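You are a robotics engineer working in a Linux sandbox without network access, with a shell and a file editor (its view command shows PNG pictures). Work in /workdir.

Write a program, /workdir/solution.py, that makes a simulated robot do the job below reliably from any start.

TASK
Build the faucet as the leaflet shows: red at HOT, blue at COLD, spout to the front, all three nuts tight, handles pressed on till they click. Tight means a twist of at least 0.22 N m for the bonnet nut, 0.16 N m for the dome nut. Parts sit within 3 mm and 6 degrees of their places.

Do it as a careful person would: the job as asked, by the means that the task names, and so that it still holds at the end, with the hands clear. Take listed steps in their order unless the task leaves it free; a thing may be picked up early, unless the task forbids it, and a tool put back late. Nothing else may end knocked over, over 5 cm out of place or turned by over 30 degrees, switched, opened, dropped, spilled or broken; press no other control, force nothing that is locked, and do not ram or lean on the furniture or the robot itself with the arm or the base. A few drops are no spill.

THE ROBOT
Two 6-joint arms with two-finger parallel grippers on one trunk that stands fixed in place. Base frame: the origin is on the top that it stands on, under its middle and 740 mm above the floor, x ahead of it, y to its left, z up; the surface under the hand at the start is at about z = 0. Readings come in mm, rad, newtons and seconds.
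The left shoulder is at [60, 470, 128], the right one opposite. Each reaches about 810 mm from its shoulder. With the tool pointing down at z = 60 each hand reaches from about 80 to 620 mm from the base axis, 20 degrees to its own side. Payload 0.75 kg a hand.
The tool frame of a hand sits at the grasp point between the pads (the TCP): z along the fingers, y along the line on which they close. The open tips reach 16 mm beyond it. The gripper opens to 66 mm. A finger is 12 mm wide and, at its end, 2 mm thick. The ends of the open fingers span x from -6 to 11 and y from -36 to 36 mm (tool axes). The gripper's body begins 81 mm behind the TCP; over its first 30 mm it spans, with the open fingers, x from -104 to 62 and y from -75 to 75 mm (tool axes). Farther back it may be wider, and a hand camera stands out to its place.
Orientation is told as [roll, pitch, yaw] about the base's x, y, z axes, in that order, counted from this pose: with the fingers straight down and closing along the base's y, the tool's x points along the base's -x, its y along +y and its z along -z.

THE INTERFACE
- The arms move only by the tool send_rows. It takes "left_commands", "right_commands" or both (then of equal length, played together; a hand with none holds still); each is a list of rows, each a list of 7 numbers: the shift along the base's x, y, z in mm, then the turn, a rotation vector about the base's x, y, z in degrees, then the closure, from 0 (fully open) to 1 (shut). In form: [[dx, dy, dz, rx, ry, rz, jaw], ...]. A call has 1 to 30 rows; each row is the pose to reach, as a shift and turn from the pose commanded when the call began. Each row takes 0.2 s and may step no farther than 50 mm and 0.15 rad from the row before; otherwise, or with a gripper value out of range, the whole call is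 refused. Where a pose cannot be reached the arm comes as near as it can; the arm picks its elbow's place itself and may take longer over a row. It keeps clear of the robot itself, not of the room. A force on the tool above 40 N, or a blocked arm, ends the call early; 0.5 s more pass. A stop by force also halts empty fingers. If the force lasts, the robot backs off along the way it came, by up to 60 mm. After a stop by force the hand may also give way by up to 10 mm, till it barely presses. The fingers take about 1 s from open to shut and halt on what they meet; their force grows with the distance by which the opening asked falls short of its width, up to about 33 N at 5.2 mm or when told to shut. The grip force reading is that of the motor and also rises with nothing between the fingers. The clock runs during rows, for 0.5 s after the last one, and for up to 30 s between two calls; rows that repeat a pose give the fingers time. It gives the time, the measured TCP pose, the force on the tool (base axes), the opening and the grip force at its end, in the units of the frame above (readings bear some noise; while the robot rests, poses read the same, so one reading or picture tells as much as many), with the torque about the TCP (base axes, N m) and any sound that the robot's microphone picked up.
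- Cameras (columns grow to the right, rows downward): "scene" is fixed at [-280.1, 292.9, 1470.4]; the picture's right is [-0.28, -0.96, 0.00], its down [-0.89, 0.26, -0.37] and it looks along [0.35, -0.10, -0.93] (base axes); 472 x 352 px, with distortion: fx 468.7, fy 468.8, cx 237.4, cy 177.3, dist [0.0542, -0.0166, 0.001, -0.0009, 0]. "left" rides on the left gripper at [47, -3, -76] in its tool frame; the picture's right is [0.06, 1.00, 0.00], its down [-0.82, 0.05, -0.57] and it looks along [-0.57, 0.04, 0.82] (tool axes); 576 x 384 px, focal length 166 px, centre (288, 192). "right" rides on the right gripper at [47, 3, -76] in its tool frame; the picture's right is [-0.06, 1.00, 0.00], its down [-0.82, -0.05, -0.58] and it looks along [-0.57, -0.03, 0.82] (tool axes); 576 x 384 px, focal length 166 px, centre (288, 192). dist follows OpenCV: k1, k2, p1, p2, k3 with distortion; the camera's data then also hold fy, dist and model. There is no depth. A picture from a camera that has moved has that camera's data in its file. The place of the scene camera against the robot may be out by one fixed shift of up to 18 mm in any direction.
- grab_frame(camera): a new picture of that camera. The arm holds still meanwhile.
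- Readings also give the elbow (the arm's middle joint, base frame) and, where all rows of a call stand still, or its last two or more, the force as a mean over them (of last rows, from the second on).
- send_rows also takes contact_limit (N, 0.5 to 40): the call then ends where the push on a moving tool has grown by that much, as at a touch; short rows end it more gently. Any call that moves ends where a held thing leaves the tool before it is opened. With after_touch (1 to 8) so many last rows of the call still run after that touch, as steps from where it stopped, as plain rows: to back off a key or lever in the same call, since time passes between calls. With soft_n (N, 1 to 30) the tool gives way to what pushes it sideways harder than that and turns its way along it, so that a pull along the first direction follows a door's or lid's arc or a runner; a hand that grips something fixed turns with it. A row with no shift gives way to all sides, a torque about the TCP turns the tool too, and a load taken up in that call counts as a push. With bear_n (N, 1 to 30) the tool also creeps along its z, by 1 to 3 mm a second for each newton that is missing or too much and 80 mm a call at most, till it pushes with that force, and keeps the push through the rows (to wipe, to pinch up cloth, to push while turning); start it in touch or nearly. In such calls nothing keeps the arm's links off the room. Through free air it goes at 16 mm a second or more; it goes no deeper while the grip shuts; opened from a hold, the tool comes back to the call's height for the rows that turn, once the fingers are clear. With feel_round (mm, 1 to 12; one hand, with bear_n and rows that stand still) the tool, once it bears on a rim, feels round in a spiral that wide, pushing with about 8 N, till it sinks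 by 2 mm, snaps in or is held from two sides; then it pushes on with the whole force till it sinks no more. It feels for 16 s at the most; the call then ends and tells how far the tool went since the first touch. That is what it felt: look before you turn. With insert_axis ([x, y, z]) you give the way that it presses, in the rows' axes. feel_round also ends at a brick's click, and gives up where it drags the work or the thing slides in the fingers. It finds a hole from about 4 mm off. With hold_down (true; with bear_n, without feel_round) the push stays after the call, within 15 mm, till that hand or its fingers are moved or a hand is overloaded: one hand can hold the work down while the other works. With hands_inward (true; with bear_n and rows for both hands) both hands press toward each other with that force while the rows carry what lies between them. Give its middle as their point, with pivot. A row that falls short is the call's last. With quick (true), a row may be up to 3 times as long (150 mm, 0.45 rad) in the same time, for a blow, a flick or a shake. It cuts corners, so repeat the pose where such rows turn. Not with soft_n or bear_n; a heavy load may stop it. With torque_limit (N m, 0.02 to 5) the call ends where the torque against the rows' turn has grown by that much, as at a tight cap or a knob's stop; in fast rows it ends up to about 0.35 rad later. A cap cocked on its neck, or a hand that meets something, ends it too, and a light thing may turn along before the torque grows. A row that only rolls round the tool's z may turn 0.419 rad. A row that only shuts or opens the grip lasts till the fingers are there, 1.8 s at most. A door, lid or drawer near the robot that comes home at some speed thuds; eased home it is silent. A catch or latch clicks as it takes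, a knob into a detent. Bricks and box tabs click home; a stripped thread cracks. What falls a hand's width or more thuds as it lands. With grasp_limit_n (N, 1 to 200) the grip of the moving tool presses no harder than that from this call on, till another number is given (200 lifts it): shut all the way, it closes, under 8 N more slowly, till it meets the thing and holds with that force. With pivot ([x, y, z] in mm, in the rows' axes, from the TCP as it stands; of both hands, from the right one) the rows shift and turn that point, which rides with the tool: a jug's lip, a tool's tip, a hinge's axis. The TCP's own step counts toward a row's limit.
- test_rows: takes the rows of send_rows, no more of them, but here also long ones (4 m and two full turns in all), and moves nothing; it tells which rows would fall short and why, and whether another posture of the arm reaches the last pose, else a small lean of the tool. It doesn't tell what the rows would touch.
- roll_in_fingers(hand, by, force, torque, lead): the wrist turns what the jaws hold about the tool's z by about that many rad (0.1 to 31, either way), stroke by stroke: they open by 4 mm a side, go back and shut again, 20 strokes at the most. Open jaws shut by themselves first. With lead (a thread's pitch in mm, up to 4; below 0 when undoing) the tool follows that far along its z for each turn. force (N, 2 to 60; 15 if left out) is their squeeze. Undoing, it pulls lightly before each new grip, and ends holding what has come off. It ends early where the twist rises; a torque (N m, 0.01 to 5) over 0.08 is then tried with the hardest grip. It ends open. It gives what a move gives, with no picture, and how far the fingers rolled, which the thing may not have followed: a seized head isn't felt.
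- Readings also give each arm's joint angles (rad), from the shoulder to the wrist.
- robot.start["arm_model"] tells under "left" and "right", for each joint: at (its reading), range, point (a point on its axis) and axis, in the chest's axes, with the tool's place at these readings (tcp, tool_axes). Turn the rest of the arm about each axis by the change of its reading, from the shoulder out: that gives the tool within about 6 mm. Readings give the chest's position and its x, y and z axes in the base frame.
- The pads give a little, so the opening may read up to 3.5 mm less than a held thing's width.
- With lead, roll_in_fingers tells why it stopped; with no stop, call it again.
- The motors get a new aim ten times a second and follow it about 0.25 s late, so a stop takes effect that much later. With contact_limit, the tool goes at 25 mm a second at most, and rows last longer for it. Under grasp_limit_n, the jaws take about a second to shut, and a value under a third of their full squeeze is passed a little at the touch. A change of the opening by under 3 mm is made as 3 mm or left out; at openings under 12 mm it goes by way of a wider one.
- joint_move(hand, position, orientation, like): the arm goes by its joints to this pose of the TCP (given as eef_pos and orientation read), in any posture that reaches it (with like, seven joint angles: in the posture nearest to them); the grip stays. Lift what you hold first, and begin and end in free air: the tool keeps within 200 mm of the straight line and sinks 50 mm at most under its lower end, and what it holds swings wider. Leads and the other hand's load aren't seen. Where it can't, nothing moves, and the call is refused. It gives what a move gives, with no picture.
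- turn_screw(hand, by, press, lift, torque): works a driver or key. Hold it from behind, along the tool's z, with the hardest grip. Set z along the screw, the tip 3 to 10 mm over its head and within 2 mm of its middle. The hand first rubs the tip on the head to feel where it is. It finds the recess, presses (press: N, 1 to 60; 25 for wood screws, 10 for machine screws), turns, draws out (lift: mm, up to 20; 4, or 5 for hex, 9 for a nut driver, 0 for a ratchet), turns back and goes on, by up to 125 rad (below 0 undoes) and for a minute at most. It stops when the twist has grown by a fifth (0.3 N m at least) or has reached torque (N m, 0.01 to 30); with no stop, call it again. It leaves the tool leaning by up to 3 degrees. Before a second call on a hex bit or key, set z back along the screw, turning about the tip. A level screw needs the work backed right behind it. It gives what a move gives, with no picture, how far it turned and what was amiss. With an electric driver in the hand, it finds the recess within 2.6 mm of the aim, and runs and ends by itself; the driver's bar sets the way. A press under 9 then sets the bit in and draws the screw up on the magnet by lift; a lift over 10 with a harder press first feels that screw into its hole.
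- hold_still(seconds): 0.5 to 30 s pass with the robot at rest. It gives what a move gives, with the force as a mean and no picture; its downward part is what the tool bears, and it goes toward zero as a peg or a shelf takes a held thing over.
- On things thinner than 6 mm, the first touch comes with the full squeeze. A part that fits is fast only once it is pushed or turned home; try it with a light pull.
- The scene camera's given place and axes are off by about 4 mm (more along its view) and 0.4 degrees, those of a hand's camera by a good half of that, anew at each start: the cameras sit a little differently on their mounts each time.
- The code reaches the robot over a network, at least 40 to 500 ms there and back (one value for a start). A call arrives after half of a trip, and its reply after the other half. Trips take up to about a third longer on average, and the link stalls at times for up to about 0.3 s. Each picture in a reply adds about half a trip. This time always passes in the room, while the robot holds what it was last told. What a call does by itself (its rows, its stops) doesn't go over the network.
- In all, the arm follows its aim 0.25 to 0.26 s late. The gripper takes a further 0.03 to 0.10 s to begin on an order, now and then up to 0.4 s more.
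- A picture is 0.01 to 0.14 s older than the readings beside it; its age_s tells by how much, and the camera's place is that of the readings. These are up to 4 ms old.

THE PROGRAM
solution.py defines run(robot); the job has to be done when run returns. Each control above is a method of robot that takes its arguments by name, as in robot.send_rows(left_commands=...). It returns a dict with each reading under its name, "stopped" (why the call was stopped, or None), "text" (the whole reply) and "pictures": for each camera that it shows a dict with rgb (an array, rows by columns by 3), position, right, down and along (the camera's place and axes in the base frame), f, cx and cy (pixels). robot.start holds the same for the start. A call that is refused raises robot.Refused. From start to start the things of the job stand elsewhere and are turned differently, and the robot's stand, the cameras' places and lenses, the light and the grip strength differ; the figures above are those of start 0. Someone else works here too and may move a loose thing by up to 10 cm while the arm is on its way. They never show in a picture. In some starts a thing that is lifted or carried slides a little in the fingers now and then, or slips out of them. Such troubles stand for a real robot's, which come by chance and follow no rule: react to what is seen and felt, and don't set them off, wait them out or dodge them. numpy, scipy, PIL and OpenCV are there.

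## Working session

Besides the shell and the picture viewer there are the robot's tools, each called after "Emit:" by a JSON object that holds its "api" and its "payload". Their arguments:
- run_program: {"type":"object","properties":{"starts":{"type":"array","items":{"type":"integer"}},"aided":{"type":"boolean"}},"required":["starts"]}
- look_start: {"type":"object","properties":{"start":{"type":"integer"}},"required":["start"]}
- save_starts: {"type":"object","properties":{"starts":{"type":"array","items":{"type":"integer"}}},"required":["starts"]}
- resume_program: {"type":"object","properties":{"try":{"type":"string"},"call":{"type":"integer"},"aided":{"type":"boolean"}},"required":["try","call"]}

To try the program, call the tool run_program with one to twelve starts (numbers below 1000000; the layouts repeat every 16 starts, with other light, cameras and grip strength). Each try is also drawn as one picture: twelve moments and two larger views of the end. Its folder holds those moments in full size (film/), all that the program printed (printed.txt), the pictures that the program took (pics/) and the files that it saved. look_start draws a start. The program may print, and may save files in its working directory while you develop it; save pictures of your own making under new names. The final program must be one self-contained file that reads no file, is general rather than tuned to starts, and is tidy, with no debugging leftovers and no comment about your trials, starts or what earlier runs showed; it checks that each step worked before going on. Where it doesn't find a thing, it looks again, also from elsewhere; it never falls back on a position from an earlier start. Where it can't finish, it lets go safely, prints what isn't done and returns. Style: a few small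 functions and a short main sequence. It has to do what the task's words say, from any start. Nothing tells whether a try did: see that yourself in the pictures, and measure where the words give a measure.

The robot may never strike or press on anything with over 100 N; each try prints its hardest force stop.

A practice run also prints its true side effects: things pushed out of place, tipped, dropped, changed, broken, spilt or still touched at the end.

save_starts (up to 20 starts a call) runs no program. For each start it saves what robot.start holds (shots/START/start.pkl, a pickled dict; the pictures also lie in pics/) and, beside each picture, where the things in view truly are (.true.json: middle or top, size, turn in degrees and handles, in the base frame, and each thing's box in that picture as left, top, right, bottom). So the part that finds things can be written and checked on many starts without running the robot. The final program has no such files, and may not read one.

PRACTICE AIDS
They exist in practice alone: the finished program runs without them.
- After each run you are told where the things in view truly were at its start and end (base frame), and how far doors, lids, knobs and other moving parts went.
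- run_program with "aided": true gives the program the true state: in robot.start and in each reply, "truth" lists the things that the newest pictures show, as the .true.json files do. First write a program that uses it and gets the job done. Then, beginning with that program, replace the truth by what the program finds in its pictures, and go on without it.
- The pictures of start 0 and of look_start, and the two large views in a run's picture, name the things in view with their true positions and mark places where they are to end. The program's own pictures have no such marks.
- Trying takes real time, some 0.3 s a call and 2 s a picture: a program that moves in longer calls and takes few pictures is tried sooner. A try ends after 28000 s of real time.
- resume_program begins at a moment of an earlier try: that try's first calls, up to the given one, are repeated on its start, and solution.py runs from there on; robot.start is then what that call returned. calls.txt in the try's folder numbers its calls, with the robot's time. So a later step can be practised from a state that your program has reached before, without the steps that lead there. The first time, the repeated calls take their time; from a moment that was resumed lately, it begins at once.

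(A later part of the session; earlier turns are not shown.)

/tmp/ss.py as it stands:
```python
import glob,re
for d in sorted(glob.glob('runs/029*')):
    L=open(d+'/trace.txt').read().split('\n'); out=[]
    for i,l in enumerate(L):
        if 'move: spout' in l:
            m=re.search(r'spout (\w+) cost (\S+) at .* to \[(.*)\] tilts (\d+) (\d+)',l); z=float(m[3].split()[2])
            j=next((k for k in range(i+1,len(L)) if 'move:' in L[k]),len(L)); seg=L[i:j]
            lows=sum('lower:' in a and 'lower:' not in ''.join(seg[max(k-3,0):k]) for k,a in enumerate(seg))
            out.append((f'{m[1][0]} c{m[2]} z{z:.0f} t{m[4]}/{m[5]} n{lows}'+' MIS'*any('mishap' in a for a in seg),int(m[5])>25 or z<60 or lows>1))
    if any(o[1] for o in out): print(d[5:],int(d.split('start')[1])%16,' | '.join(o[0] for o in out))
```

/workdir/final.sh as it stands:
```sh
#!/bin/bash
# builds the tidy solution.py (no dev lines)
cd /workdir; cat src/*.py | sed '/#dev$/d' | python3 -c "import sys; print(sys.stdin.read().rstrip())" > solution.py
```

Emit:
{"api": "run_program", "payload": {"starts": [256,272,288,271,287,303,262,278,258,260,265,270], "aided": true}}

```text
start 256: the program ran to its end; ended at 1565 s after 760 calls; force stops 0; side effects: none; picture: runs/030_start256/film.png
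truly, at the start (base frame, mm): faucet base middle [120.0, 200.0, 63.0], turned 90.0 degrees; hot cartridge middle [197.0, 444.0, 24.0], turned 103.0 degrees; bell cover middle [280.0, 123.0, 14.0], turned 150.0 degrees; cold cartridge middle [267.0, 229.0, 24.0], turned -117.0 degrees; bell cover middle [363.0, 165.0, 14.0], turned -69.0 degrees; bearing ring middle [230.0, 490.0, 22.0], turned -102.0 degrees; swivel spout middle [338.0, 621.0, 16.0], turned -175.0 degrees; bonnet nut middle [144.0, -8.0, 8.0], turned -96.0 degrees; hot handle middle [449.0, -138.0, 13.0], turned -71.0 degrees; bonnet nut middle [337.0, -152.0, 8.0], turned -121.0 degrees; cold handle middle [355.0, -31.0, 13.0], turned -9.0 degrees; dome nut middle [534.0, -36.0, 11.0], turned -76.0 degrees; slotted lid middle [409.0, -513.0, 13.0], turned -88.0 degrees; mesh lid middle [409.0, -423.0, 13.0], turned -87.0 degrees; small-parts cup middle [389.0, -330.0, 50.0], turned -92.0 degrees; carrier frame middle [259.0, -550.0, 18.0], turned -90.0 degrees
truly, at the end (base frame, mm): faucet base middle [116.0, 202.0, 63.0], turned 90.0 degrees; bell cover middle [115.0, 303.0, 74.0], turned 59.0 degrees; bell cover middle [116.0, 101.0, 74.0], turned 141.0 degrees; bearing ring middle [115.0, 202.0, 68.0], turned -27.0 degrees; swivel spout middle [208.0, 202.0, 113.0], turned 90.0 degrees; hot handle middle [116.0, 100.0, 105.0], turned 90.0 degrees; cold handle middle [116.0, 303.0, 105.0], turned -88.0 degrees; dome nut middle [116.0, 202.0, 125.0], turned 86.0 degrees; small-parts cup middle [389.0, -330.0, 50.0], turned -92.0 degrees; faucet parts board middle [325.0, 505.0, 25.0], turned -102.0 degrees; mesh lid middle [409.0, -423.0, 13.0], turned -87.0 degrees; cutlery cup middle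 [249.0, -330.0, 50.0], turned -88.0 degrees; slotted lid middle [409.0, -513.0, 13.0], turned -88.0 degrees; cutlery cup middle [389.0, -232.0, 50.0], turned -93.0 degrees; carrier frame middle [259.0, -550.0, 18.0], turned -90.0 degrees; cutlery cup middle [249.0, -232.0, 50.0], turned -89.0 degrees
The faucet is built.

start 272: the program ran to its end; ended at 1718 s after 758 calls; force stops 0; side effects: none; picture: runs/030_start272/film.png
truly, at the start (base frame, mm): faucet base middle [120.0, 200.0, 63.0], turned 90.0 degrees; hot cartridge middle [197.0, 444.0, 24.0], turned 103.0 degrees; bell cover middle [280.0, 123.0, 14.0], turned 150.0 degrees; cold cartridge middle [267.0, 229.0, 24.0], turned -117.0 degrees; bell cover middle [363.0, 165.0, 14.0], turned -69.0 degrees; bearing ring middle [230.0, 490.0, 22.0], turned -102.0 degrees; swivel spout middle [338.0, 621.0, 16.0], turned -175.0 degrees; bonnet nut middle [144.0, -8.0, 8.0], turned -96.0 degrees; hot handle middle [449.0, -138.0, 13.0], turned -71.0 degrees; bonnet nut middle [337.0, -152.0, 8.0], turned -121.0 degrees; cold handle middle [355.0, -31.0, 13.0], turned -9.0 degrees; dome nut middle [534.0, -36.0, 11.0], turned -76.0 degrees; slotted lid middle [409.0, -513.0, 13.0], turned -88.0 degrees; mesh lid middle [409.0, -423.0, 13.0], turned -87.0 degrees; small-parts cup middle [389.0, -330.0, 50.0], turned -92.0 degrees; carrier frame middle [259.0, -550.0, 18.0], turned -90.0 degrees
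truly, at the end (base frame, mm): faucet base middle [118.0, 202.0, 63.0], turned 91.0 degrees; bell cover middle [117.0, 304.0, 74.0], turned 90.0 degrees; bell cover middle [119.0, 101.0, 74.0], turned 145.0 degrees; bearing ring middle [118.0, 202.0, 68.0], turned -27.0 degrees; swivel spout middle [210.0, 204.0, 113.0], turned 91.0 degrees; hot handle middle [120.0, 100.0, 105.0], turned -1.0 degrees; cold handle middle [116.0, 304.0, 105.0], turned -89.0 degrees; dome nut middle [118.0, 202.0, 125.0], turned -97.0 degrees; small-parts cup middle [389.0, -330.0, 50.0], turned -92.0 degrees; mesh lid middle [409.0, -423.0, 13.0], turned -87.0 degrees; cutlery cup middle [249.0, -330.0, 50.0], turned -88.0 degrees; faucet parts board middle [325.0, 505.0, 25.0], turned -102.0 degrees; slotted lid middle [409.0, -513.0, 13.0], turned -88.0 degrees; carrier frame middle [259.0, -550.0, 18.0], turned -90.0 degrees; cutlery cup middle [389.0, -232.0, 50.0], turned -93.0 degrees; cutlery cup middle [249.0, -232.0, 50.0], turned -89.0 degrees
Mishap with the bonnet nut: stopped in row 6 (right hand): the held thing left the tool; the commanded pose is now the measured one
Mishap with the hot handle: stopped in row 6 (right hand): the held thing left the tool; the commanded pose is now the measured one
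The faucet is built.

start 288: the program ran to its end; ended at 1713 s after 785 calls; force stops 0; side effects: none; picture: runs/030_start288/film.png
truly, at the start (base frame, mm): faucet base middle [120.0, 200.0, 63.0], turned 90.0 degrees; hot cartridge middle [197.0, 444.0, 24.0], turned 103.0 degrees; bell cover middle [280.0, 123.0, 14.0], turned 150.0 degrees; cold cartridge middle [267.0, 229.0, 24.0], turned -117.0 degrees; bell cover middle [363.0, 165.0, 14.0], turned -69.0 degrees; bearing ring middle [230.0, 490.0, 22.0], turned -102.0 degrees; swivel spout middle [338.0, 621.0, 16.0], turned -175.0 degrees; bonnet nut middle [144.0, -8.0, 8.0], turned -96.0 degrees; hot handle middle [449.0, -138.0, 13.0], turned -71.0 degrees; bonnet nut middle [337.0, -152.0, 8.0], turned -121.0 degrees; cold handle middle [355.0, -31.0, 13.0], turned -9.0 degrees; dome nut middle [534.0, -36.0, 11.0], turned -76.0 degrees; slotted lid middle [409.0, -513.0, 13.0], turned -88.0 degrees; mesh lid middle [409.0, -423.0, 13.0], turned -87.0 degrees; small-parts cup middle [389.0, -330.0, 50.0], turned -92.0 degrees; carrier frame middle [259.0, -550.0, 18.0], turned -90.0 degrees
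truly, at the end (base frame, mm): faucet base middle [113.0, 207.0, 63.0], turned 89.0 degrees; bell cover middle [116.0, 310.0, 74.0], turned 58.0 degrees; bell cover middle [111.0, 106.0, 74.0], turned 170.0 degrees; bearing ring middle [113.0, 207.0, 68.0], turned -145.0 degrees; swivel spout middle [205.0, 204.0, 113.0], turned 88.0 degrees; hot handle middle [111.0, 105.0, 105.0], turned 178.0 degrees; cold handle middle [115.0, 309.0, 105.0], turned -90.0 degrees; dome nut middle [113.0, 207.0, 125.0], turned 159.0 degrees; small-parts cup middle [389.0, -330.0, 50.0], turned -92.0 degrees; cutlery cup middle [249.0, -330.0, 50.0], turned -88.0 degrees; mesh lid middle [409.0, -423.0, 13.0], turned -87.0 degrees; faucet parts board middle [325.0, 505.0, 25.0], turned -102.0 degrees; slotted lid middle [409.0, -513.0, 13.0], turned -88.0 degrees; cutlery cup middle [389.0, -232.0, 50.0], turned -93.0 degrees; carrier frame middle [259.0, -550.0, 18.0], turned -90.0 degrees; cutlery cup middle [249.0, -232.0, 50.0], turned -89.0 degrees
Mishap with the bell cover: stopped in row 6 (left hand): the held thing left the tool; the commanded pose is now the measured one
Mishap with the spout: stopped in row 7 (left hand): the held thing left the tool; the commanded pose is now the measured one
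The faucet is built.

start 271: the program ran to its end; ended at 2000 s after 824 calls; force stops 0; side effects: none; picture: runs/030_start271/film.png
truly, at the start (base frame, mm): faucet base middle [222.0, 56.0, 63.0], turned -179.0 degrees; hot cartridge middle [348.0, 210.0, 24.0], turned 17.0 degrees; bell cover middle [431.0, 147.0, 14.0], turned -153.0 degrees; cold cartridge middle [210.0, 485.0, 36.0], turned -12.0 degrees; bell cover middle [79.0, -88.0, 14.0], turned -142.0 degrees; bearing ring middle [254.0, 390.0, 22.0], turned -90.0 degrees; swivel spout middle [326.0, 580.0, 16.0], turned -161.0 degrees; bonnet nut middle [237.0, -48.0, 8.0], turned 165.0 degrees; hot handle middle [458.0, -185.0, 13.0], turned -75.0 degrees; bonnet nut middle [243.0, -196.0, 8.0], turned -97.0 degrees; cold handle middle [370.0, -66.0, 13.0], turned -45.0 degrees; dome nut middle [550.0, -135.0, 11.0], turned -61.0 degrees; small-parts cup middle [389.0, -380.0, 50.0], turned -92.0 degrees; mesh lid middle [409.0, -473.0, 13.0], turned -87.0 degrees; slotted lid middle [409.0, -563.0, 13.0], turned -88.0 degrees; cutlery cup middle [249.0, -380.0, 50.0], turned -88.0 degrees
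truly, at the end (base frame, mm): faucet base middle [222.0, 54.0, 63.0], turned -177.0 degrees; bell cover middle [323.0, 59.0, 74.0], turned -31.0 degrees; cold cartridge middle [120.0, 49.0, 84.0], turned -22.0 degrees; bell cover middle [120.0, 48.0, 74.0], turned -139.0 degrees; bearing ring middle [222.0, 54.0, 68.0], turned 3.0 degrees; swivel spout middle [216.0, 146.0, 113.0], turned -176.0 degrees; hot handle middle [323.0, 60.0, 105.0], turned 94.0 degrees; cold handle middle [120.0, 49.0, 105.0], turned -87.0 degrees; dome nut middle [222.0, 54.0, 125.0], turned -41.0 degrees; small-parts cup middle [389.0, -380.0, 50.0], turned -92.0 degrees; cutlery cup middle [249.0, -380.0, 50.0], turned -88.0 degrees; faucet parts board middle [344.0, 425.0, 25.0], turned -90.0 degrees; mesh lid middle [409.0, -473.0, 13.0], turned -87.0 degrees; cutlery cup middle [389.0, -282.0, 50.0], turned -93.0 degrees; cutlery cup middle [249.0, -282.0, 50.0], turned -89.0 degrees; slotted lid middle [409.0, -563.0, 13.0], turned -88.0 degrees
Mishap with the spout: stopped in row 7 (left hand): the held thing left the tool; the commanded pose is now the measured one
The faucet is built.

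start 287: the program ran to its end; ended at 1780 s after 803 calls; force stops 0; side effects: none; picture: runs/030_start287/film.png
truly, at the start (base frame, mm): faucet base middle [222.0, 56.0, 63.0], turned -179.0 degrees; hot cartridge middle [348.0, 210.0, 24.0], turned 17.0 degrees; bell cover middle [431.0, 147.0, 14.0], turned -153.0 degrees; cold cartridge middle [210.0, 485.0, 36.0], turned -12.0 degrees; bell cover middle [79.0, -88.0, 14.0], turned -142.0 degrees; bearing ring middle [254.0, 390.0, 22.0], turned -90.0 degrees; swivel spout middle [326.0, 580.0, 16.0], turned -161.0 degrees; bonnet nut middle [237.0, -48.0, 8.0], turned 165.0 degrees; hot handle middle [458.0, -185.0, 13.0], turned -75.0 degrees; bonnet nut middle [243.0, -196.0, 8.0], turned -97.0 degrees; cold handle middle [370.0, -66.0, 13.0], turned -45.0 degrees; dome nut middle [550.0, -135.0, 11.0], turned -61.0 degrees; small-parts cup middle [389.0, -380.0, 50.0], turned -92.0 degrees; mesh lid middle [409.0, -473.0, 13.0], turned -87.0 degrees; slotted lid middle [409.0, -563.0, 13.0], turned -88.0 degrees; cutlery cup middle [249.0, -380.0, 50.0], turned -88.0 degrees
truly, at the end (base frame, mm): faucet base middle [221.0, 53.0, 63.0], turned -176.0 degrees; bell cover middle [322.0, 60.0, 74.0], turned -30.0 degrees; cold cartridge middle [120.0, 47.0, 84.0], turned -23.0 degrees; bell cover middle [119.0, 46.0, 74.0], turned -138.0 degrees; bearing ring middle [221.0, 53.0, 68.0], turned 139.0 degrees; swivel spout middle [215.0, 145.0, 113.0], turned -176.0 degrees; hot handle middle [322.0, 60.0, 105.0], turned 94.0 degrees; cold handle middle [120.0, 47.0, 105.0], turned -87.0 degrees; dome nut middle [221.0, 53.0, 125.0], turned -31.0 degrees; small-parts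 cup middle [389.0, -380.0, 50.0], turned -92.0 degrees; cutlery cup middle [249.0, -380.0, 50.0], turned -88.0 degrees; faucet parts board middle [344.0, 425.0, 25.0], turned -90.0 degrees; mesh lid middle [409.0, -473.0, 13.0], turned -87.0 degrees; cutlery cup middle [389.0, -282.0, 50.0], turned -93.0 degrees; cutlery cup middle [249.0, -282.0, 50.0], turned -89.0 degrees; slotted lid middle [409.0, -563.0, 13.0], turned -88.0 degrees
Mishap with the bell cover: stopped in row 6 (left hand): the held thing left the tool; the commanded pose is now the measured one
The faucet is built.

start 303: the program ran to its end; ended at 1655 s after 834 calls; force stops 0; side effects: none; picture: runs/030_start303/film.png
truly, at the start (base frame, mm): faucet base middle [222.0, 56.0, 63.0], turned -179.0 degrees; hot cartridge middle [348.0, 210.0, 24.0], turned 17.0 degrees; bell cover middle [431.0, 147.0, 14.0], turned -153.0 degrees; cold cartridge middle [210.0, 485.0, 36.0], turned -12.0 degrees; bell cover middle [79.0, -88.0, 14.0], turned -142.0 degrees; bearing ring middle [254.0, 390.0, 22.0], turned -90.0 degrees; swivel spout middle [326.0, 580.0, 16.0], turned -161.0 degrees; bonnet nut middle [237.0, -48.0, 8.0], turned 165.0 degrees; hot handle middle [458.0, -185.0, 13.0], turned -75.0 degrees; bonnet nut middle [243.0, -196.0, 8.0], turned -97.0 degrees; cold handle middle [370.0, -66.0, 13.0], turned -45.0 degrees; dome nut middle [550.0, -135.0, 11.0], turned -61.0 degrees; small-parts cup middle [389.0, -380.0, 50.0], turned -92.0 degrees; mesh lid middle [409.0, -473.0, 13.0], turned -87.0 degrees; slotted lid middle [409.0, -563.0, 13.0], turned -88.0 degrees; cutlery cup middle [249.0, -380.0, 50.0], turned -88.0 degrees
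truly, at the end (base frame, mm): faucet base middle [222.0, 56.0, 63.0], turned -178.0 degrees; bell cover middle [324.0, 60.0, 74.0], turned -31.0 degrees; bell cover middle [121.0, 51.0, 74.0], turned -139.0 degrees; bearing ring middle [222.0, 55.0, 68.0], turned 137.0 degrees; swivel spout middle [217.0, 147.0, 113.0], turned -177.0 degrees; hot handle middle [324.0, 60.0, 105.0], turned 93.0 degrees; cold handle middle [121.0, 51.0, 105.0], turned -89.0 degrees; dome nut middle [222.0, 56.0, 125.0], turned -31.0 degrees; small-parts cup middle [389.0, -380.0, 50.0], turned -92.0 degrees; cutlery cup middle [249.0, -380.0, 50.0], turned -88.0 degrees; faucet parts board middle [344.0, 425.0, 25.0], turned -90.0 degrees; mesh lid middle [409.0, -473.0, 13.0], turned -87.0 degrees; cutlery cup middle [389.0, -282.0, 50.0], turned -93.0 degrees; cutlery cup middle [249.0, -282.0, 50.0], turned -89.0 degrees; slotted lid middle [409.0, -563.0, 13.0], turned -88.0 degrees; carrier frame middle [259.0, -600.0, 18.0], turned -90.0 degrees
The faucet is built.

start 262: the program ran to its end; ended at 1502 s after 727 calls; force stops 0; side effects: none; picture: runs/030_start262/film.png
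truly, at the start (base frame, mm): faucet base middle [396.0, 167.0, 63.0], turned 75.0 degrees; hot cartridge middle [461.0, 406.0, 36.0], turned -142.0 degrees; bell cover middle [210.0, 148.0, 14.0], turned -140.0 degrees; cold cartridge middle [176.0, 330.0, 24.0], turned 126.0 degrees; bell cover middle [113.0, 46.0, 14.0], turned -121.0 degrees; bearing ring middle [255.0, 443.0, 22.0], turned -99.0 degrees; swivel spout middle [364.0, 502.0, 57.0], turned -99.0 degrees; bonnet nut middle [233.0, 47.0, 8.0], turned -86.0 degrees; hot handle middle [469.0, -187.0, 13.0], turned -48.0 degrees; bonnet nut middle [199.0, -175.0, 8.0], turned -66.0 degrees; cold handle middle [311.0, -94.0, 13.0], turned 176.0 degrees; dome nut middle [522.0, -94.0, 11.0], turned -127.0 degrees; small-parts cup middle [389.0, -380.0, 50.0], turned -92.0 degrees; mesh lid middle [409.0, -473.0, 13.0], turned -87.0 degrees; slotted lid middle [409.0, -563.0, 13.0], turned -88.0 degrees; cutlery cup middle [249.0, -380.0, 50.0], turned -88.0 degrees
truly, at the end (base frame, mm): faucet base middle [373.0, 183.0, 63.0], turned 77.0 degrees; bell cover middle [350.0, 84.0, 74.0], turned 125.0 degrees; bell cover middle [396.0, 281.0, 74.0], turned 60.0 degrees; bearing ring middle [372.0, 183.0, 68.0], turned 54.0 degrees; swivel spout middle [462.0, 162.0, 113.0], turned 77.0 degrees; hot handle middle [350.0, 84.0, 105.0], turned 166.0 degrees; cold handle middle [395.0, 282.0, 105.0], turned 167.0 degrees; dome nut middle [373.0, 183.0, 125.0], turned 132.0 degrees; small-parts cup middle [389.0, -380.0, 50.0], turned -92.0 degrees; cutlery cup middle [249.0, -380.0, 50.0], turned -88.0 degrees; faucet parts board middle [349.0, 464.0, 25.0], turned -99.0 degrees; mesh lid middle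 [409.0, -473.0, 13.0], turned -87.0 degrees; cutlery cup middle [389.0, -282.0, 50.0], turned -93.0 degrees; cutlery cup middle [249.0, -282.0, 50.0], turned -89.0 degrees; slotted lid middle [409.0, -563.0, 13.0], turned -88.0 degrees; carrier frame middle [259.0, -600.0, 18.0], turned -90.0 degrees
Mishap with the bell cover: stopped in row 6 (left hand): the held thing left the tool; the commanded pose is now the measured one
The faucet is built.

start 278: the program ran to its end; ended at 1444 s after 733 calls; force stops 0; side effects: none; picture: runs/030_start278/film.png
truly, at the start (base frame, mm): faucet base middle [396.0, 167.0, 63.0], turned 75.0 degrees; hot cartridge middle [461.0, 406.0, 36.0], turned -142.0 degrees; bell cover middle [210.0, 148.0, 14.0], turned -140.0 degrees; cold cartridge middle [176.0, 330.0, 24.0], turned 126.0 degrees; bell cover middle [113.0, 46.0, 14.0], turned -121.0 degrees; bearing ring middle [255.0, 443.0, 22.0], turned -99.0 degrees; swivel spout middle [364.0, 502.0, 57.0], turned -99.0 degrees; bonnet nut middle [233.0, 47.0, 8.0], turned -86.0 degrees; hot handle middle [469.0, -187.0, 13.0], turned -48.0 degrees; bonnet nut middle [199.0, -175.0, 8.0], turned -66.0 degrees; cold handle middle [311.0, -94.0, 13.0], turned 176.0 degrees; dome nut middle [522.0, -94.0, 11.0], turned -127.0 degrees; small-parts cup middle [389.0, -380.0, 50.0], turned -92.0 degrees; mesh lid middle [409.0, -473.0, 13.0], turned -87.0 degrees; slotted lid middle [409.0, -563.0, 13.0], turned -88.0 degrees; cutlery cup middle [249.0, -380.0, 50.0], turned -88.0 degrees
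truly, at the end (base frame, mm): faucet base middle [374.0, 182.0, 63.0], turned 78.0 degrees; bell cover middle [354.0, 82.0, 74.0], turned 165.0 degrees; bell cover middle [396.0, 280.0, 74.0], turned 59.0 degrees; bearing ring middle [374.0, 182.0, 68.0], turned -58.0 degrees; swivel spout middle [464.0, 162.0, 113.0], turned 77.0 degrees; hot handle middle [353.0, 82.0, 105.0], turned 167.0 degrees; cold handle middle [396.0, 281.0, 105.0], turned 168.0 degrees; dome nut middle [374.0, 182.0, 125.0], turned 92.0 degrees; small-parts cup middle [389.0, -380.0, 50.0], turned -92.0 degrees; cutlery cup middle [249.0, -380.0, 50.0], turned -88.0 degrees; faucet parts board middle [349.0, 464.0, 25.0], turned -99.0 degrees; mesh lid middle [409.0, -473.0, 13.0], turned -87.0 degrees; cutlery cup middle [389.0, -282.0, 50.0], turned -93.0 degrees; cutlery cup middle [249.0, -282.0, 50.0], turned -89.0 degrees; slotted lid middle [409.0, -563.0, 13.0], turned -88.0 degrees; carrier frame middle [259.0, -600.0, 18.0], turned -90.0 degrees
Mishap with the hot handle: it is no longer where it was
The faucet is built.

start 258: the program ran to its end; ended at 1308 s after 629 calls; force stops 0; side effects: none; picture: runs/030_start258/film.png
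truly, at the start (base frame, mm): faucet base middle [113.0, 257.0, 63.0], turned 5.0 degrees; hot cartridge middle [204.0, 410.0, 36.0], turned 32.0 degrees; bell cover middle [270.0, 87.0, 14.0], turned 142.0 degrees; cold cartridge middle [481.0, 107.0, 24.0], turned 55.0 degrees; bell cover middle [171.0, 122.0, 14.0], turned 149.0 degrees; bearing ring middle [253.0, 403.0, 22.0], turned -96.0 degrees; swivel spout middle [339.0, 366.0, 39.0], turned 8.0 degrees; bonnet nut middle [338.0, -38.0, 8.0], turned 94.0 degrees; hot handle middle [451.0, -159.0, 13.0], turned -70.0 degrees; bonnet nut middle [136.0, -145.0, 8.0], turned 35.0 degrees; cold handle middle [428.0, -22.0, 13.0], turned -55.0 degrees; dome nut middle [543.0, -69.0, 11.0], turned -81.0 degrees; small-parts cup middle [389.0, -380.0, 50.0], turned -92.0 degrees; mesh lid middle [409.0, -473.0, 13.0], turned -87.0 degrees; slotted lid middle [409.0, -563.0, 13.0], turned -88.0 degrees; cutlery cup middle [249.0, -380.0, 50.0], turned -88.0 degrees
truly, at the end (base frame, mm): faucet base middle [113.0, 261.0, 63.0], turned 4.0 degrees; bell cover middle [214.0, 268.0, 74.0], turned -1.0 degrees; bell cover middle [11.0, 254.0, 74.0], turned -12.0 degrees; bearing ring middle [112.0, 261.0, 68.0], turned 164.0 degrees; swivel spout middle [118.0, 169.0, 113.0], turned 3.0 degrees; hot handle middle [12.0, 253.0, 105.0], turned 94.0 degrees; cold handle middle [214.0, 268.0, 105.0], turned 94.0 degrees; dome nut middle [113.0, 261.0, 125.0], turned -54.0 degrees; small-parts cup middle [389.0, -380.0, 50.0], turned -92.0 degrees; cutlery cup middle [249.0, -380.0, 50.0], turned -88.0 degrees; faucet parts board middle [342.0, 430.0, 25.0], turned -96.0 degrees; mesh lid middle [409.0, -473.0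, 13.0], turned -87.0 degrees; cutlery cup middle [389.0, -282.0, 50.0], turned -93.0 degrees; cutlery cup middle [249.0, -282.0, 50.0], turned -89.0 degrees; slotted lid middle [409.0, -563.0, 13.0], turned -88.0 degrees; carrier frame middle [259.0, -600.0, 18.0], turned -90.0 degrees
The faucet is built.

start 260: the program ran to its end; ended at 1461 s after 745 calls; force stops 0; side effects: none; picture: runs/030_start260/film.png
truly, at the start (base frame, mm): faucet base middle [330.0, 147.0, 63.0], turned -96.0 degrees; hot cartridge middle [170.0, 150.0, 24.0], turned -38.0 degrees; bell cover middle [457.0, 190.0, 14.0], turned -5.0 degrees; cold cartridge middle [338.0, 313.0, 9.0], turned -109.0 degrees; bell cover middle [190.0, 13.0, 14.0], turned -44.0 degrees; bearing ring middle [273.0, 372.0, 22.0], turned -75.0 degrees; swivel spout middle [350.0, 470.0, 57.0], turned -75.0 degrees; bonnet nut middle [319.0, -42.0, 8.0], turned -94.0 degrees; hot handle middle [294.0, -157.0, 13.0], turned -76.0 degrees; bonnet nut middle [196.0, -77.0, 8.0], turned -60.0 degrees; cold handle middle [455.0, -56.0, 13.0], turned -111.0 degrees; dome nut middle [488.0, -141.0, 11.0], turned -117.0 degrees; small-parts cup middle [389.0, -380.0, 50.0], turned -92.0 degrees; mesh lid middle [409.0, -473.0, 13.0], turned -87.0 degrees; slotted lid middle [409.0, -563.0, 13.0], turned -88.0 degrees; cutlery cup middle [249.0, -380.0, 50.0], turned -88.0 degrees
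truly, at the end (base frame, mm): faucet base middle [326.0, 149.0, 63.0], turned -95.0 degrees; bell cover middle [335.0, 251.0, 74.0], turned -69.0 degrees; bell cover middle [316.0, 48.0, 74.0], turned 41.0 degrees; bearing ring middle [327.0, 149.0, 68.0], turned -126.0 degrees; swivel spout middle [235.0, 159.0, 113.0], turned -96.0 degrees; hot handle middle [335.0, 250.0, 105.0], turned -93.0 degrees; cold handle middle [317.0, 47.0, 105.0], turned -95.0 degrees; dome nut middle [326.0, 149.0, 125.0], turned 117.0 degrees; small-parts cup middle [389.0, -380.0, 50.0], turned -92.0 degrees; cutlery cup middle [249.0, -380.0, 50.0], turned -88.0 degrees; faucet parts board middle [351.0, 429.0, 25.0], turned -75.0 degrees; mesh lid middle [409.0, -473.0, 13.0], turned -87.0 degrees; cutlery cup middle [389.0, -282.0, 50.0], turned -93.0 degrees; cutlery cup middle [249.0, -282.0, 50.0], turned -89.0 degrees; slotted lid middle [409.0, -563.0, 13.0], turned -88.0 degrees; carrier frame middle [259.0, -600.0, 18.0], turned -90.0 degrees
The faucet is built.

start 265: the program ran to its end; ended at 1378 s after 689 calls; force stops 0; side effects: none; picture: runs/030_start265/film.png
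truly, at the start (base frame, mm): faucet base middle [396.0, 156.0, 63.0], turned -90.0 degrees; hot cartridge middle [170.0, 259.0, 24.0], turned -16.0 degrees; bell cover middle [248.0, 126.0, 14.0], turned 74.0 degrees; cold cartridge middle [306.0, 300.0, 9.0], turned -53.0 degrees; bell cover middle [138.0, 87.0, 14.0], turned 77.0 degrees; bearing ring middle [247.0, 386.0, 22.0], turned -88.0 degrees; swivel spout middle [344.0, 464.0, 57.0], turned -88.0 degrees; bonnet nut middle [285.0, 39.0, 8.0], turned -173.0 degrees; hot handle middle [418.0, -160.0, 13.0], turned -84.0 degrees; bonnet nut middle [224.0, -112.0, 8.0], turned 22.0 degrees; cold handle middle [335.0, -90.0, 13.0], turned -12.0 degrees; dome nut middle [588.0, -73.0, 11.0], turned -105.0 degrees; small-parts cup middle [389.0, -380.0, 50.0], turned -92.0 degrees; mesh lid middle [409.0, -473.0, 13.0], turned -87.0 degrees; slotted lid middle [409.0, -563.0, 13.0], turned -88.0 degrees; cutlery cup middle [249.0, -380.0, 50.0], turned -88.0 degrees
truly, at the end (base frame, mm): faucet base middle [385.0, 159.0, 63.0], turned -90.0 degrees; bell cover middle [385.0, 260.0, 74.0], turned 179.0 degrees; bell cover middle [384.0, 58.0, 74.0], turned 180.0 degrees; bearing ring middle [386.0, 159.0, 68.0], turned -89.0 degrees; swivel spout middle [294.0, 160.0, 113.0], turned -91.0 degrees; hot handle middle [386.0, 260.0, 105.0], turned -91.0 degrees; cold handle middle [384.0, 57.0, 105.0], turned 0.0 degrees; dome nut middle [385.0, 159.0, 125.0], turned 11.0 degrees; small-parts cup middle [389.0, -380.0, 50.0], turned -92.0 degrees; cutlery cup middle [249.0, -380.0, 50.0], turned -88.0 degrees; faucet parts board middle [336.0, 424.0, 25.0], turned -88.0 degrees; mesh lid middle [409.0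, -473.0, 13.0], turned -87.0 degrees; cutlery cup middle [389.0, -282.0, 50.0], turned -93.0 degrees; cutlery cup middle [249.0, -282.0, 50.0], turned -89.0 degrees; slotted lid middle [409.0, -563.0, 13.0], turned -88.0 degrees; carrier frame middle [259.0, -600.0, 18.0], turned -90.0 degrees
Mishap with the dome nut: it is no longer where it was
The faucet is built.

start 270: the program ran to its end; ended at 1636 s after 777 calls; force stops 0; side effects: none; picture: runs/030_start270/film.png
truly, at the start (base frame, mm): faucet base middle [274.0, 179.0, 63.0], turned 97.0 degrees; hot cartridge middle [403.0, 135.0, 24.0], turned 82.0 degrees; bell cover middle [503.0, -188.0, 14.0], turned 121.0 degrees; cold cartridge middle [491.0, 420.0, 16.0], turned -82.0 degrees; bell cover middle [406.0, 53.0, 14.0], turned -23.0 degrees; bearing ring middle [236.0, 405.0, 22.0], turned -86.0 degrees; swivel spout middle [330.0, 486.0, 57.0], turned -86.0 degrees; bonnet nut middle [233.0, -94.0, 8.0], turned -68.0 degrees; hot handle middle [360.0, -178.0, 13.0], turned -74.0 degrees; bonnet nut middle [220.0, -206.0, 8.0], turned 40.0 degrees; cold handle middle [362.0, -61.0, 13.0], turned -9.0 degrees; dome nut middle [501.0, -77.0, 11.0], turned -88.0 degrees; small-parts cup middle [389.0, -380.0, 50.0], turned -92.0 degrees; mesh lid middle [409.0, -473.0, 13.0], turned -87.0 degrees; slotted lid middle [409.0, -563.0, 13.0], turned -88.0 degrees; cutlery cup middle [249.0, -380.0, 50.0], turned -88.0 degrees
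truly, at the end (base frame, mm): faucet base middle [263.0, 183.0, 63.0], turned 96.0 degrees; bell cover middle [252.0, 285.0, 74.0], turned 172.0 degrees; bell cover middle [273.0, 83.0, 74.0], turned -137.0 degrees; bearing ring middle [262.0, 183.0, 68.0], turned -126.0 degrees; swivel spout middle [354.0, 192.0, 113.0], turned 95.0 degrees; hot handle middle [272.0, 83.0, 105.0], turned 5.0 degrees; cold handle middle [253.0, 285.0, 105.0], turned -84.0 degrees; dome nut middle [263.0, 183.0, 125.0], turned 154.0 degrees; small-parts cup middle [389.0, -380.0, 50.0], turned -92.0 degrees; cutlery cup middle [249.0, -380.0, 50.0], turned -88.0 degrees; faucet parts board middle [322.0, 445.0, 25.0], turned -86.0 degrees; mesh lid middle [409.0, -473.0, 13.0], turned -87.0 degrees; cutlery cup middle [389.0, -282.0, 50.0], turned -93.0 degrees; cutlery cup middle [249.0, -282.0, 50.0], turned -89.0 degrees; slotted lid middle [409.0, -563.0, 13.0], turned -88.0 degrees; carrier frame middle [259.0, -600.0, 18.0], turned -90.0 degrees
Mishap with the bonnet nut: it is no longer where it was
The faucet is built.
```

```bash
cd /workdir && sed -i "s/029/030/" /tmp/ss.py && python3 /tmp/ss.py; for r in runs/030_start*; do grep -n -B6 "left the tool" $r/trace.txt | grep -v "mishap\|^--" | grep "shut\|held\|move" | tail -n 12 | cut -c1-190 | sed "s/^/${r:14} /"; done
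```

```text
030_start256 0 l c9.5 z20 t16/15 n0 | l c17.9 z6 t44/46 n0 | l c6.4 z71 t12/0 n1
030_start271 15 l c9.4 z20 t16/15 n0 | l c19.2 z6 t50/44 n0 MIS | l c19.6 z6 t50/44 n0 | l c6.3 z69 t12/0 n1
030_start272 0 l c9.5 z20 t16/15 n0 | l c17.9 z6 t44/46 n0 | l c6.4 z71 t12/0 n1
030_start287 15 l c9.4 z20 t16/15 n0 | l c19.2 z6 t50/44 n0 | l c6.3 z70 t12/0 n1
030_start288 0 l c9.8 z20 t20/15 n0 MIS | l c10.5 z20 t16/15 n0 | l c18.0 z6 t44/46 n0 | l c6.4 z70 t12/0 n1
030_start303 15 l c9.4 z20 t16/15 n0 | l c19.2 z6 t50/44 n0 | l c6.4 z70 t12/0 n1
262 155-#287 move: bell cover left cost 4.3 at [210.8 153.1  25.3] to [367.2  76.6  60. ] tilts 0 0 cpu 114
262 159-#298 shut: [210.4 154.4  26.7] miss [-0.4  1.  -0.9] F [0.1 0.7 2.3] Tz -0.02 q6 2.01 gap 42.4
262 160:#299  !! stopped in row 6 (left hand): the held thing left the tool; the commanded pose is now the measured one
271 247-#415 move: spout left cost 19.2 at [166.  183.   28.4] to [494.9  25.1   6.2] tilts 50 44 cpu 174
271 251-#426 shut: [164.4 183.9  21.2] miss [-0.8 -0.2  0.4] F [ 3.  -0.8  2.9] Tz -0.18 q6 0.49 gap 16.7
271 252:#427  !! stopped in row 7 (left hand): the held thing left the tool; the commanded pose is now the measured one
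272 96-#178 move: bonnet nut right cost 7.5 at [ 336.6 -152.7   21. ] to [240.   0.  -0.] tilts 0 0 cpu 97
272 100-#187 shut: [ 336.1 -153.3   22. ] miss [0.2 0.3 1.8] F [-0.8  0.8  5.8] Tz -0.01 q6 2.43 gap 33.1
272 101:#188  !! stopped in row 6 (right hand): the held thing left the tool; the commanded pose is now the measured one
272 362-#644 move: hot handle right cost 9.5 at [ 448.3 -140.9   23.4] to [120.4 101.4  93.5] tilts 15 15 cpu 258
272 366-#654 shut: [ 447.5 -140.    25.1] miss [-0.4 -0.4  1.1] F [5.5 5.6 0.1] Tz -0.05 q6 2.77 gap 25.4
272 367:#655  !! stopped in row 6 (right hand): the held thing left the tool; the commanded pose is now the measured one
287 163-#302 move: bell cover left cost 4.3 at [432.1 146.   25.1] to [321.3  61.1  59.4] tilts 0 0 cpu 103
287 167-#314 shut: [431.6 146.3  26.5] miss [ 0.1 -0.1 -0.1] F [ 0.3 -0.5  5.1] Tz 0.02 q6 2.43 gap 43.1
287 168:#315  !! stopped in row 6 (left hand): the held thing left the tool; the commanded pose is now the measured one
288 155-#295 move: bell cover left cost 4.3 at [363.3 164.   25. ] to [111.9 105.7  61. ] tilts 0 0 cpu 101
288 159-#304 shut: [363.5 164.5  25.5] miss [0.5 0.6 0.4] F [-1.9  0.2  4.1] Tz -0.02 q6 1.56 gap 42.8
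288 160:#305  !! stopped in row 6 (left hand): the held thing left the tool; the commanded pose is now the measured one
288 238-#404 move: spout left cost 9.8 at [362.3 608.8  27. ] to [334.   48.   19.5] tilts 20 15 cpu 159
288 242-#414 shut: [364.1 606.5  23.6] miss [-0.5 -1.9  0.1] F [ 0.9 -0.3  5.9] Tz 0.14 q6 0.21 gap 17.0
288 243:#415  !! stopped in row 7 (left hand): the held thing left the tool; the commanded pose is now the measured one
```

```bash
cd /workdir; for r in runs/030_start* runs/029_start*; do echo "${r:5} drags: $(grep -c 'drag:' $r/trace.txt) presses: $(grep -c 'press:' $r/trace.txt) last: $(grep 'inspect: spout' $r/trace.txt | tail -2 | awk '{for(i=1;i<=NF;i++) if($i=="yaw"){printf "%s ",$(i+1)}; for(i=1;i<=NF;i++) if($i=="score") printf "%s | ",$(i+1)}') $(tail -1 $r/trace.txt)"; done; python3 -c "import pyflakes" ; python3 -c "import pycodestyle"; ./final.sh; awk 'length>130' solution.py | wc -l; awk 'length>140' solution.py | cut -c1-170; grep -n "#" solution.py | grep -v "# ---" | cut -c1-170
```

```text
030_start256 drags: 0 presses: 19 last: -0.4 91 0.76/0.98 | -0.4 90 0.73/0.94 |  peak MB 272 cpu 245
030_start258 drags: 0 presses: 14 last: -85.5 3 0.72/0.88 | -86.4 3 0.68/0.96 |  peak MB 274 cpu 188
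030_start260 drags: 0 presses: 41 last: 173.8 -97 0.71/0.99 | 173.6 -96 0.64/0.91 |  peak MB 274 cpu 236
030_start262 drags: 1 presses: 25 last: -13.5 77 0.77/0.96 | -10.5 77 0.69/0.97 |  peak MB 275 cpu 171
030_start265 drags: 0 presses: 43 last: 178.2 -91 0.78/0.99 | 178.3 -91 0.76/0.96 |  peak MB 275 cpu 201
030_start270 drags: 0 presses: 21 last: 6.3 96 0.69/0.99 | 5.5 95 0.75/0.94 |  peak MB 280 cpu 268
030_start271 drags: 0 presses: 39 last: 93.8 -176 0.75/0.99 | 93.5 -176 0.62/0.98 |  peak MB 347 cpu 723
030_start272 drags: 0 presses: 18 last: 0.5 91 0.75/0.98 | 0.9 91 0.71/0.96 |  peak MB 272 cpu 275
030_start278 drags: 1 presses: 36 last: -12.1 77 0.69/0.97 | -12.3 77 0.60/0.97 |  peak MB 274 cpu 179
030_start287 drags: 0 presses: 29 last: 93.4 -176 0.74/0.99 | 93.5 -176 0.61/0.98 |  peak MB 346 cpu 485
030_start288 drags: 0 presses: 18 last: -2.3 88 0.78/0.98 | -2.0 88 0.75/0.97 |  peak MB 273 cpu 315
030_start303 drags: 0 presses: 44 last: 92.8 -177 0.71/0.98 | 92.4 -177 0.66/0.92 |  peak MB 321 cpu 287
029_start192 drags: 0 presses: 18 last: -0.5 90 0.74/0.98 | -0.7 90 0.71/0.95 |  peak MB 273 cpu 381
029_start194 drags: 0 presses: 16 last: -85.4 0 0.66/0.69 | -87.9 2 0.67/0.96 |  peak MB 274 cpu 223
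029_start207 drags: 0 presses: 27 last: 90.9 -179 0.73/0.99 | 90.5 -179 0.65/0.92 |  peak MB 272 cpu 281
029_start208 drags: 0 presses: 18 last: -1.1 89 0.78/0.99 | -0.9 89 0.78/0.95 |  peak MB 275 cpu 432
029_start210 drags: 0 presses: 16 last: -84.7 3 0.72/0.89 | -85.5 3 0.64/0.96 |  peak MB 275 cpu 212
029_start223 drags: 0 presses: 42 last: 93.6 -176 0.72/0.99 | 94.1 -176 0.65/0.98 |  peak MB 272 cpu 250
029_start224 drags: 0 presses: 22 last: -1.1 90 0.77/0.97 | -1.1 90 0.73/0.97 |  peak MB 274 cpu 286
029_start239 drags: 0 presses: 30 last: 91.9 -178 0.70/0.98 | 91.3 -178 0.62/0.90 |  peak MB 273 cpu 235
029_start240 drags: 0 presses: 18 last: -0.3 91 0.73/0.97 | -1.9 89 0.71/0.96 |  peak MB 273 cpu 396
029_start255 drags: 0 presses: 42 last: 93.0 -176 0.69/0.99 | 93.3 -177 0.66/0.98 |  peak MB 273 cpu 275
21
        tools = [start @ frame(at, turn_y(pitch)) @ fingertips_at((0, 0, 0), np.radians(spin)) for spin in spins for pitch in (0, -0.35, 0.35)]
325:# Corners of one finger: tool x, distance outward from its pad, tool z.
328:# The outline that an open finger shows to its hand's camera, in the tool frame.
882:    lean: tuple = (0, 0, 0)  # degrees about z, then x, then y
894:SPOUT_NOD = 12.5  # degrees by which the spout leans when it stands on its hub and its nozzle
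1277:TIGHT = 15.0  # the least cost of a pose in which the hand may graze something
1279:# Cross-sections of a finger: tool z, back and front x, inner and outer distance from its pad.
1376:    least_merit: float  # what its edges and paints must reach in a picture
1377:    pinch: tuple        # the point of it that goes between the pads
1378:    width: float        # its width there
1379:    clear: float        # its foot's height on the base: free of all that stands up,
1380:    entry: float        # where the close fit begins,
1381:    caught: float       # where it can no longer fall off,
1382:    home: float         # and in its place
1383:    top: tuple          # the height of its top and the opening with which the fingertips press there
1384:    turns: int = 24     # in how many turns about its axis it is right
1386:    slack: float = 6.0  # by how much wider the fingers may find it
1525:        grip.cost += 40 * grip.tool[2, 1] ** 2  # between pads that are not side by side, a part swivels askew
1619:    arm.sag = np.clip(arm.sag, -0.015, 0.015)  # a larger sag holds only for the posture in which it was learntTraceback (most recent call last):
  File "<string>", line 1, in <module>
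    import pyflakes
ModuleNotFoundError: No module named 'pyflakes'
Traceback (most recent call last):
  File "<string>", line 1, in <module>
    import pycodestyle
ModuleNotFoundError: No module named 'pycodestyle'
```

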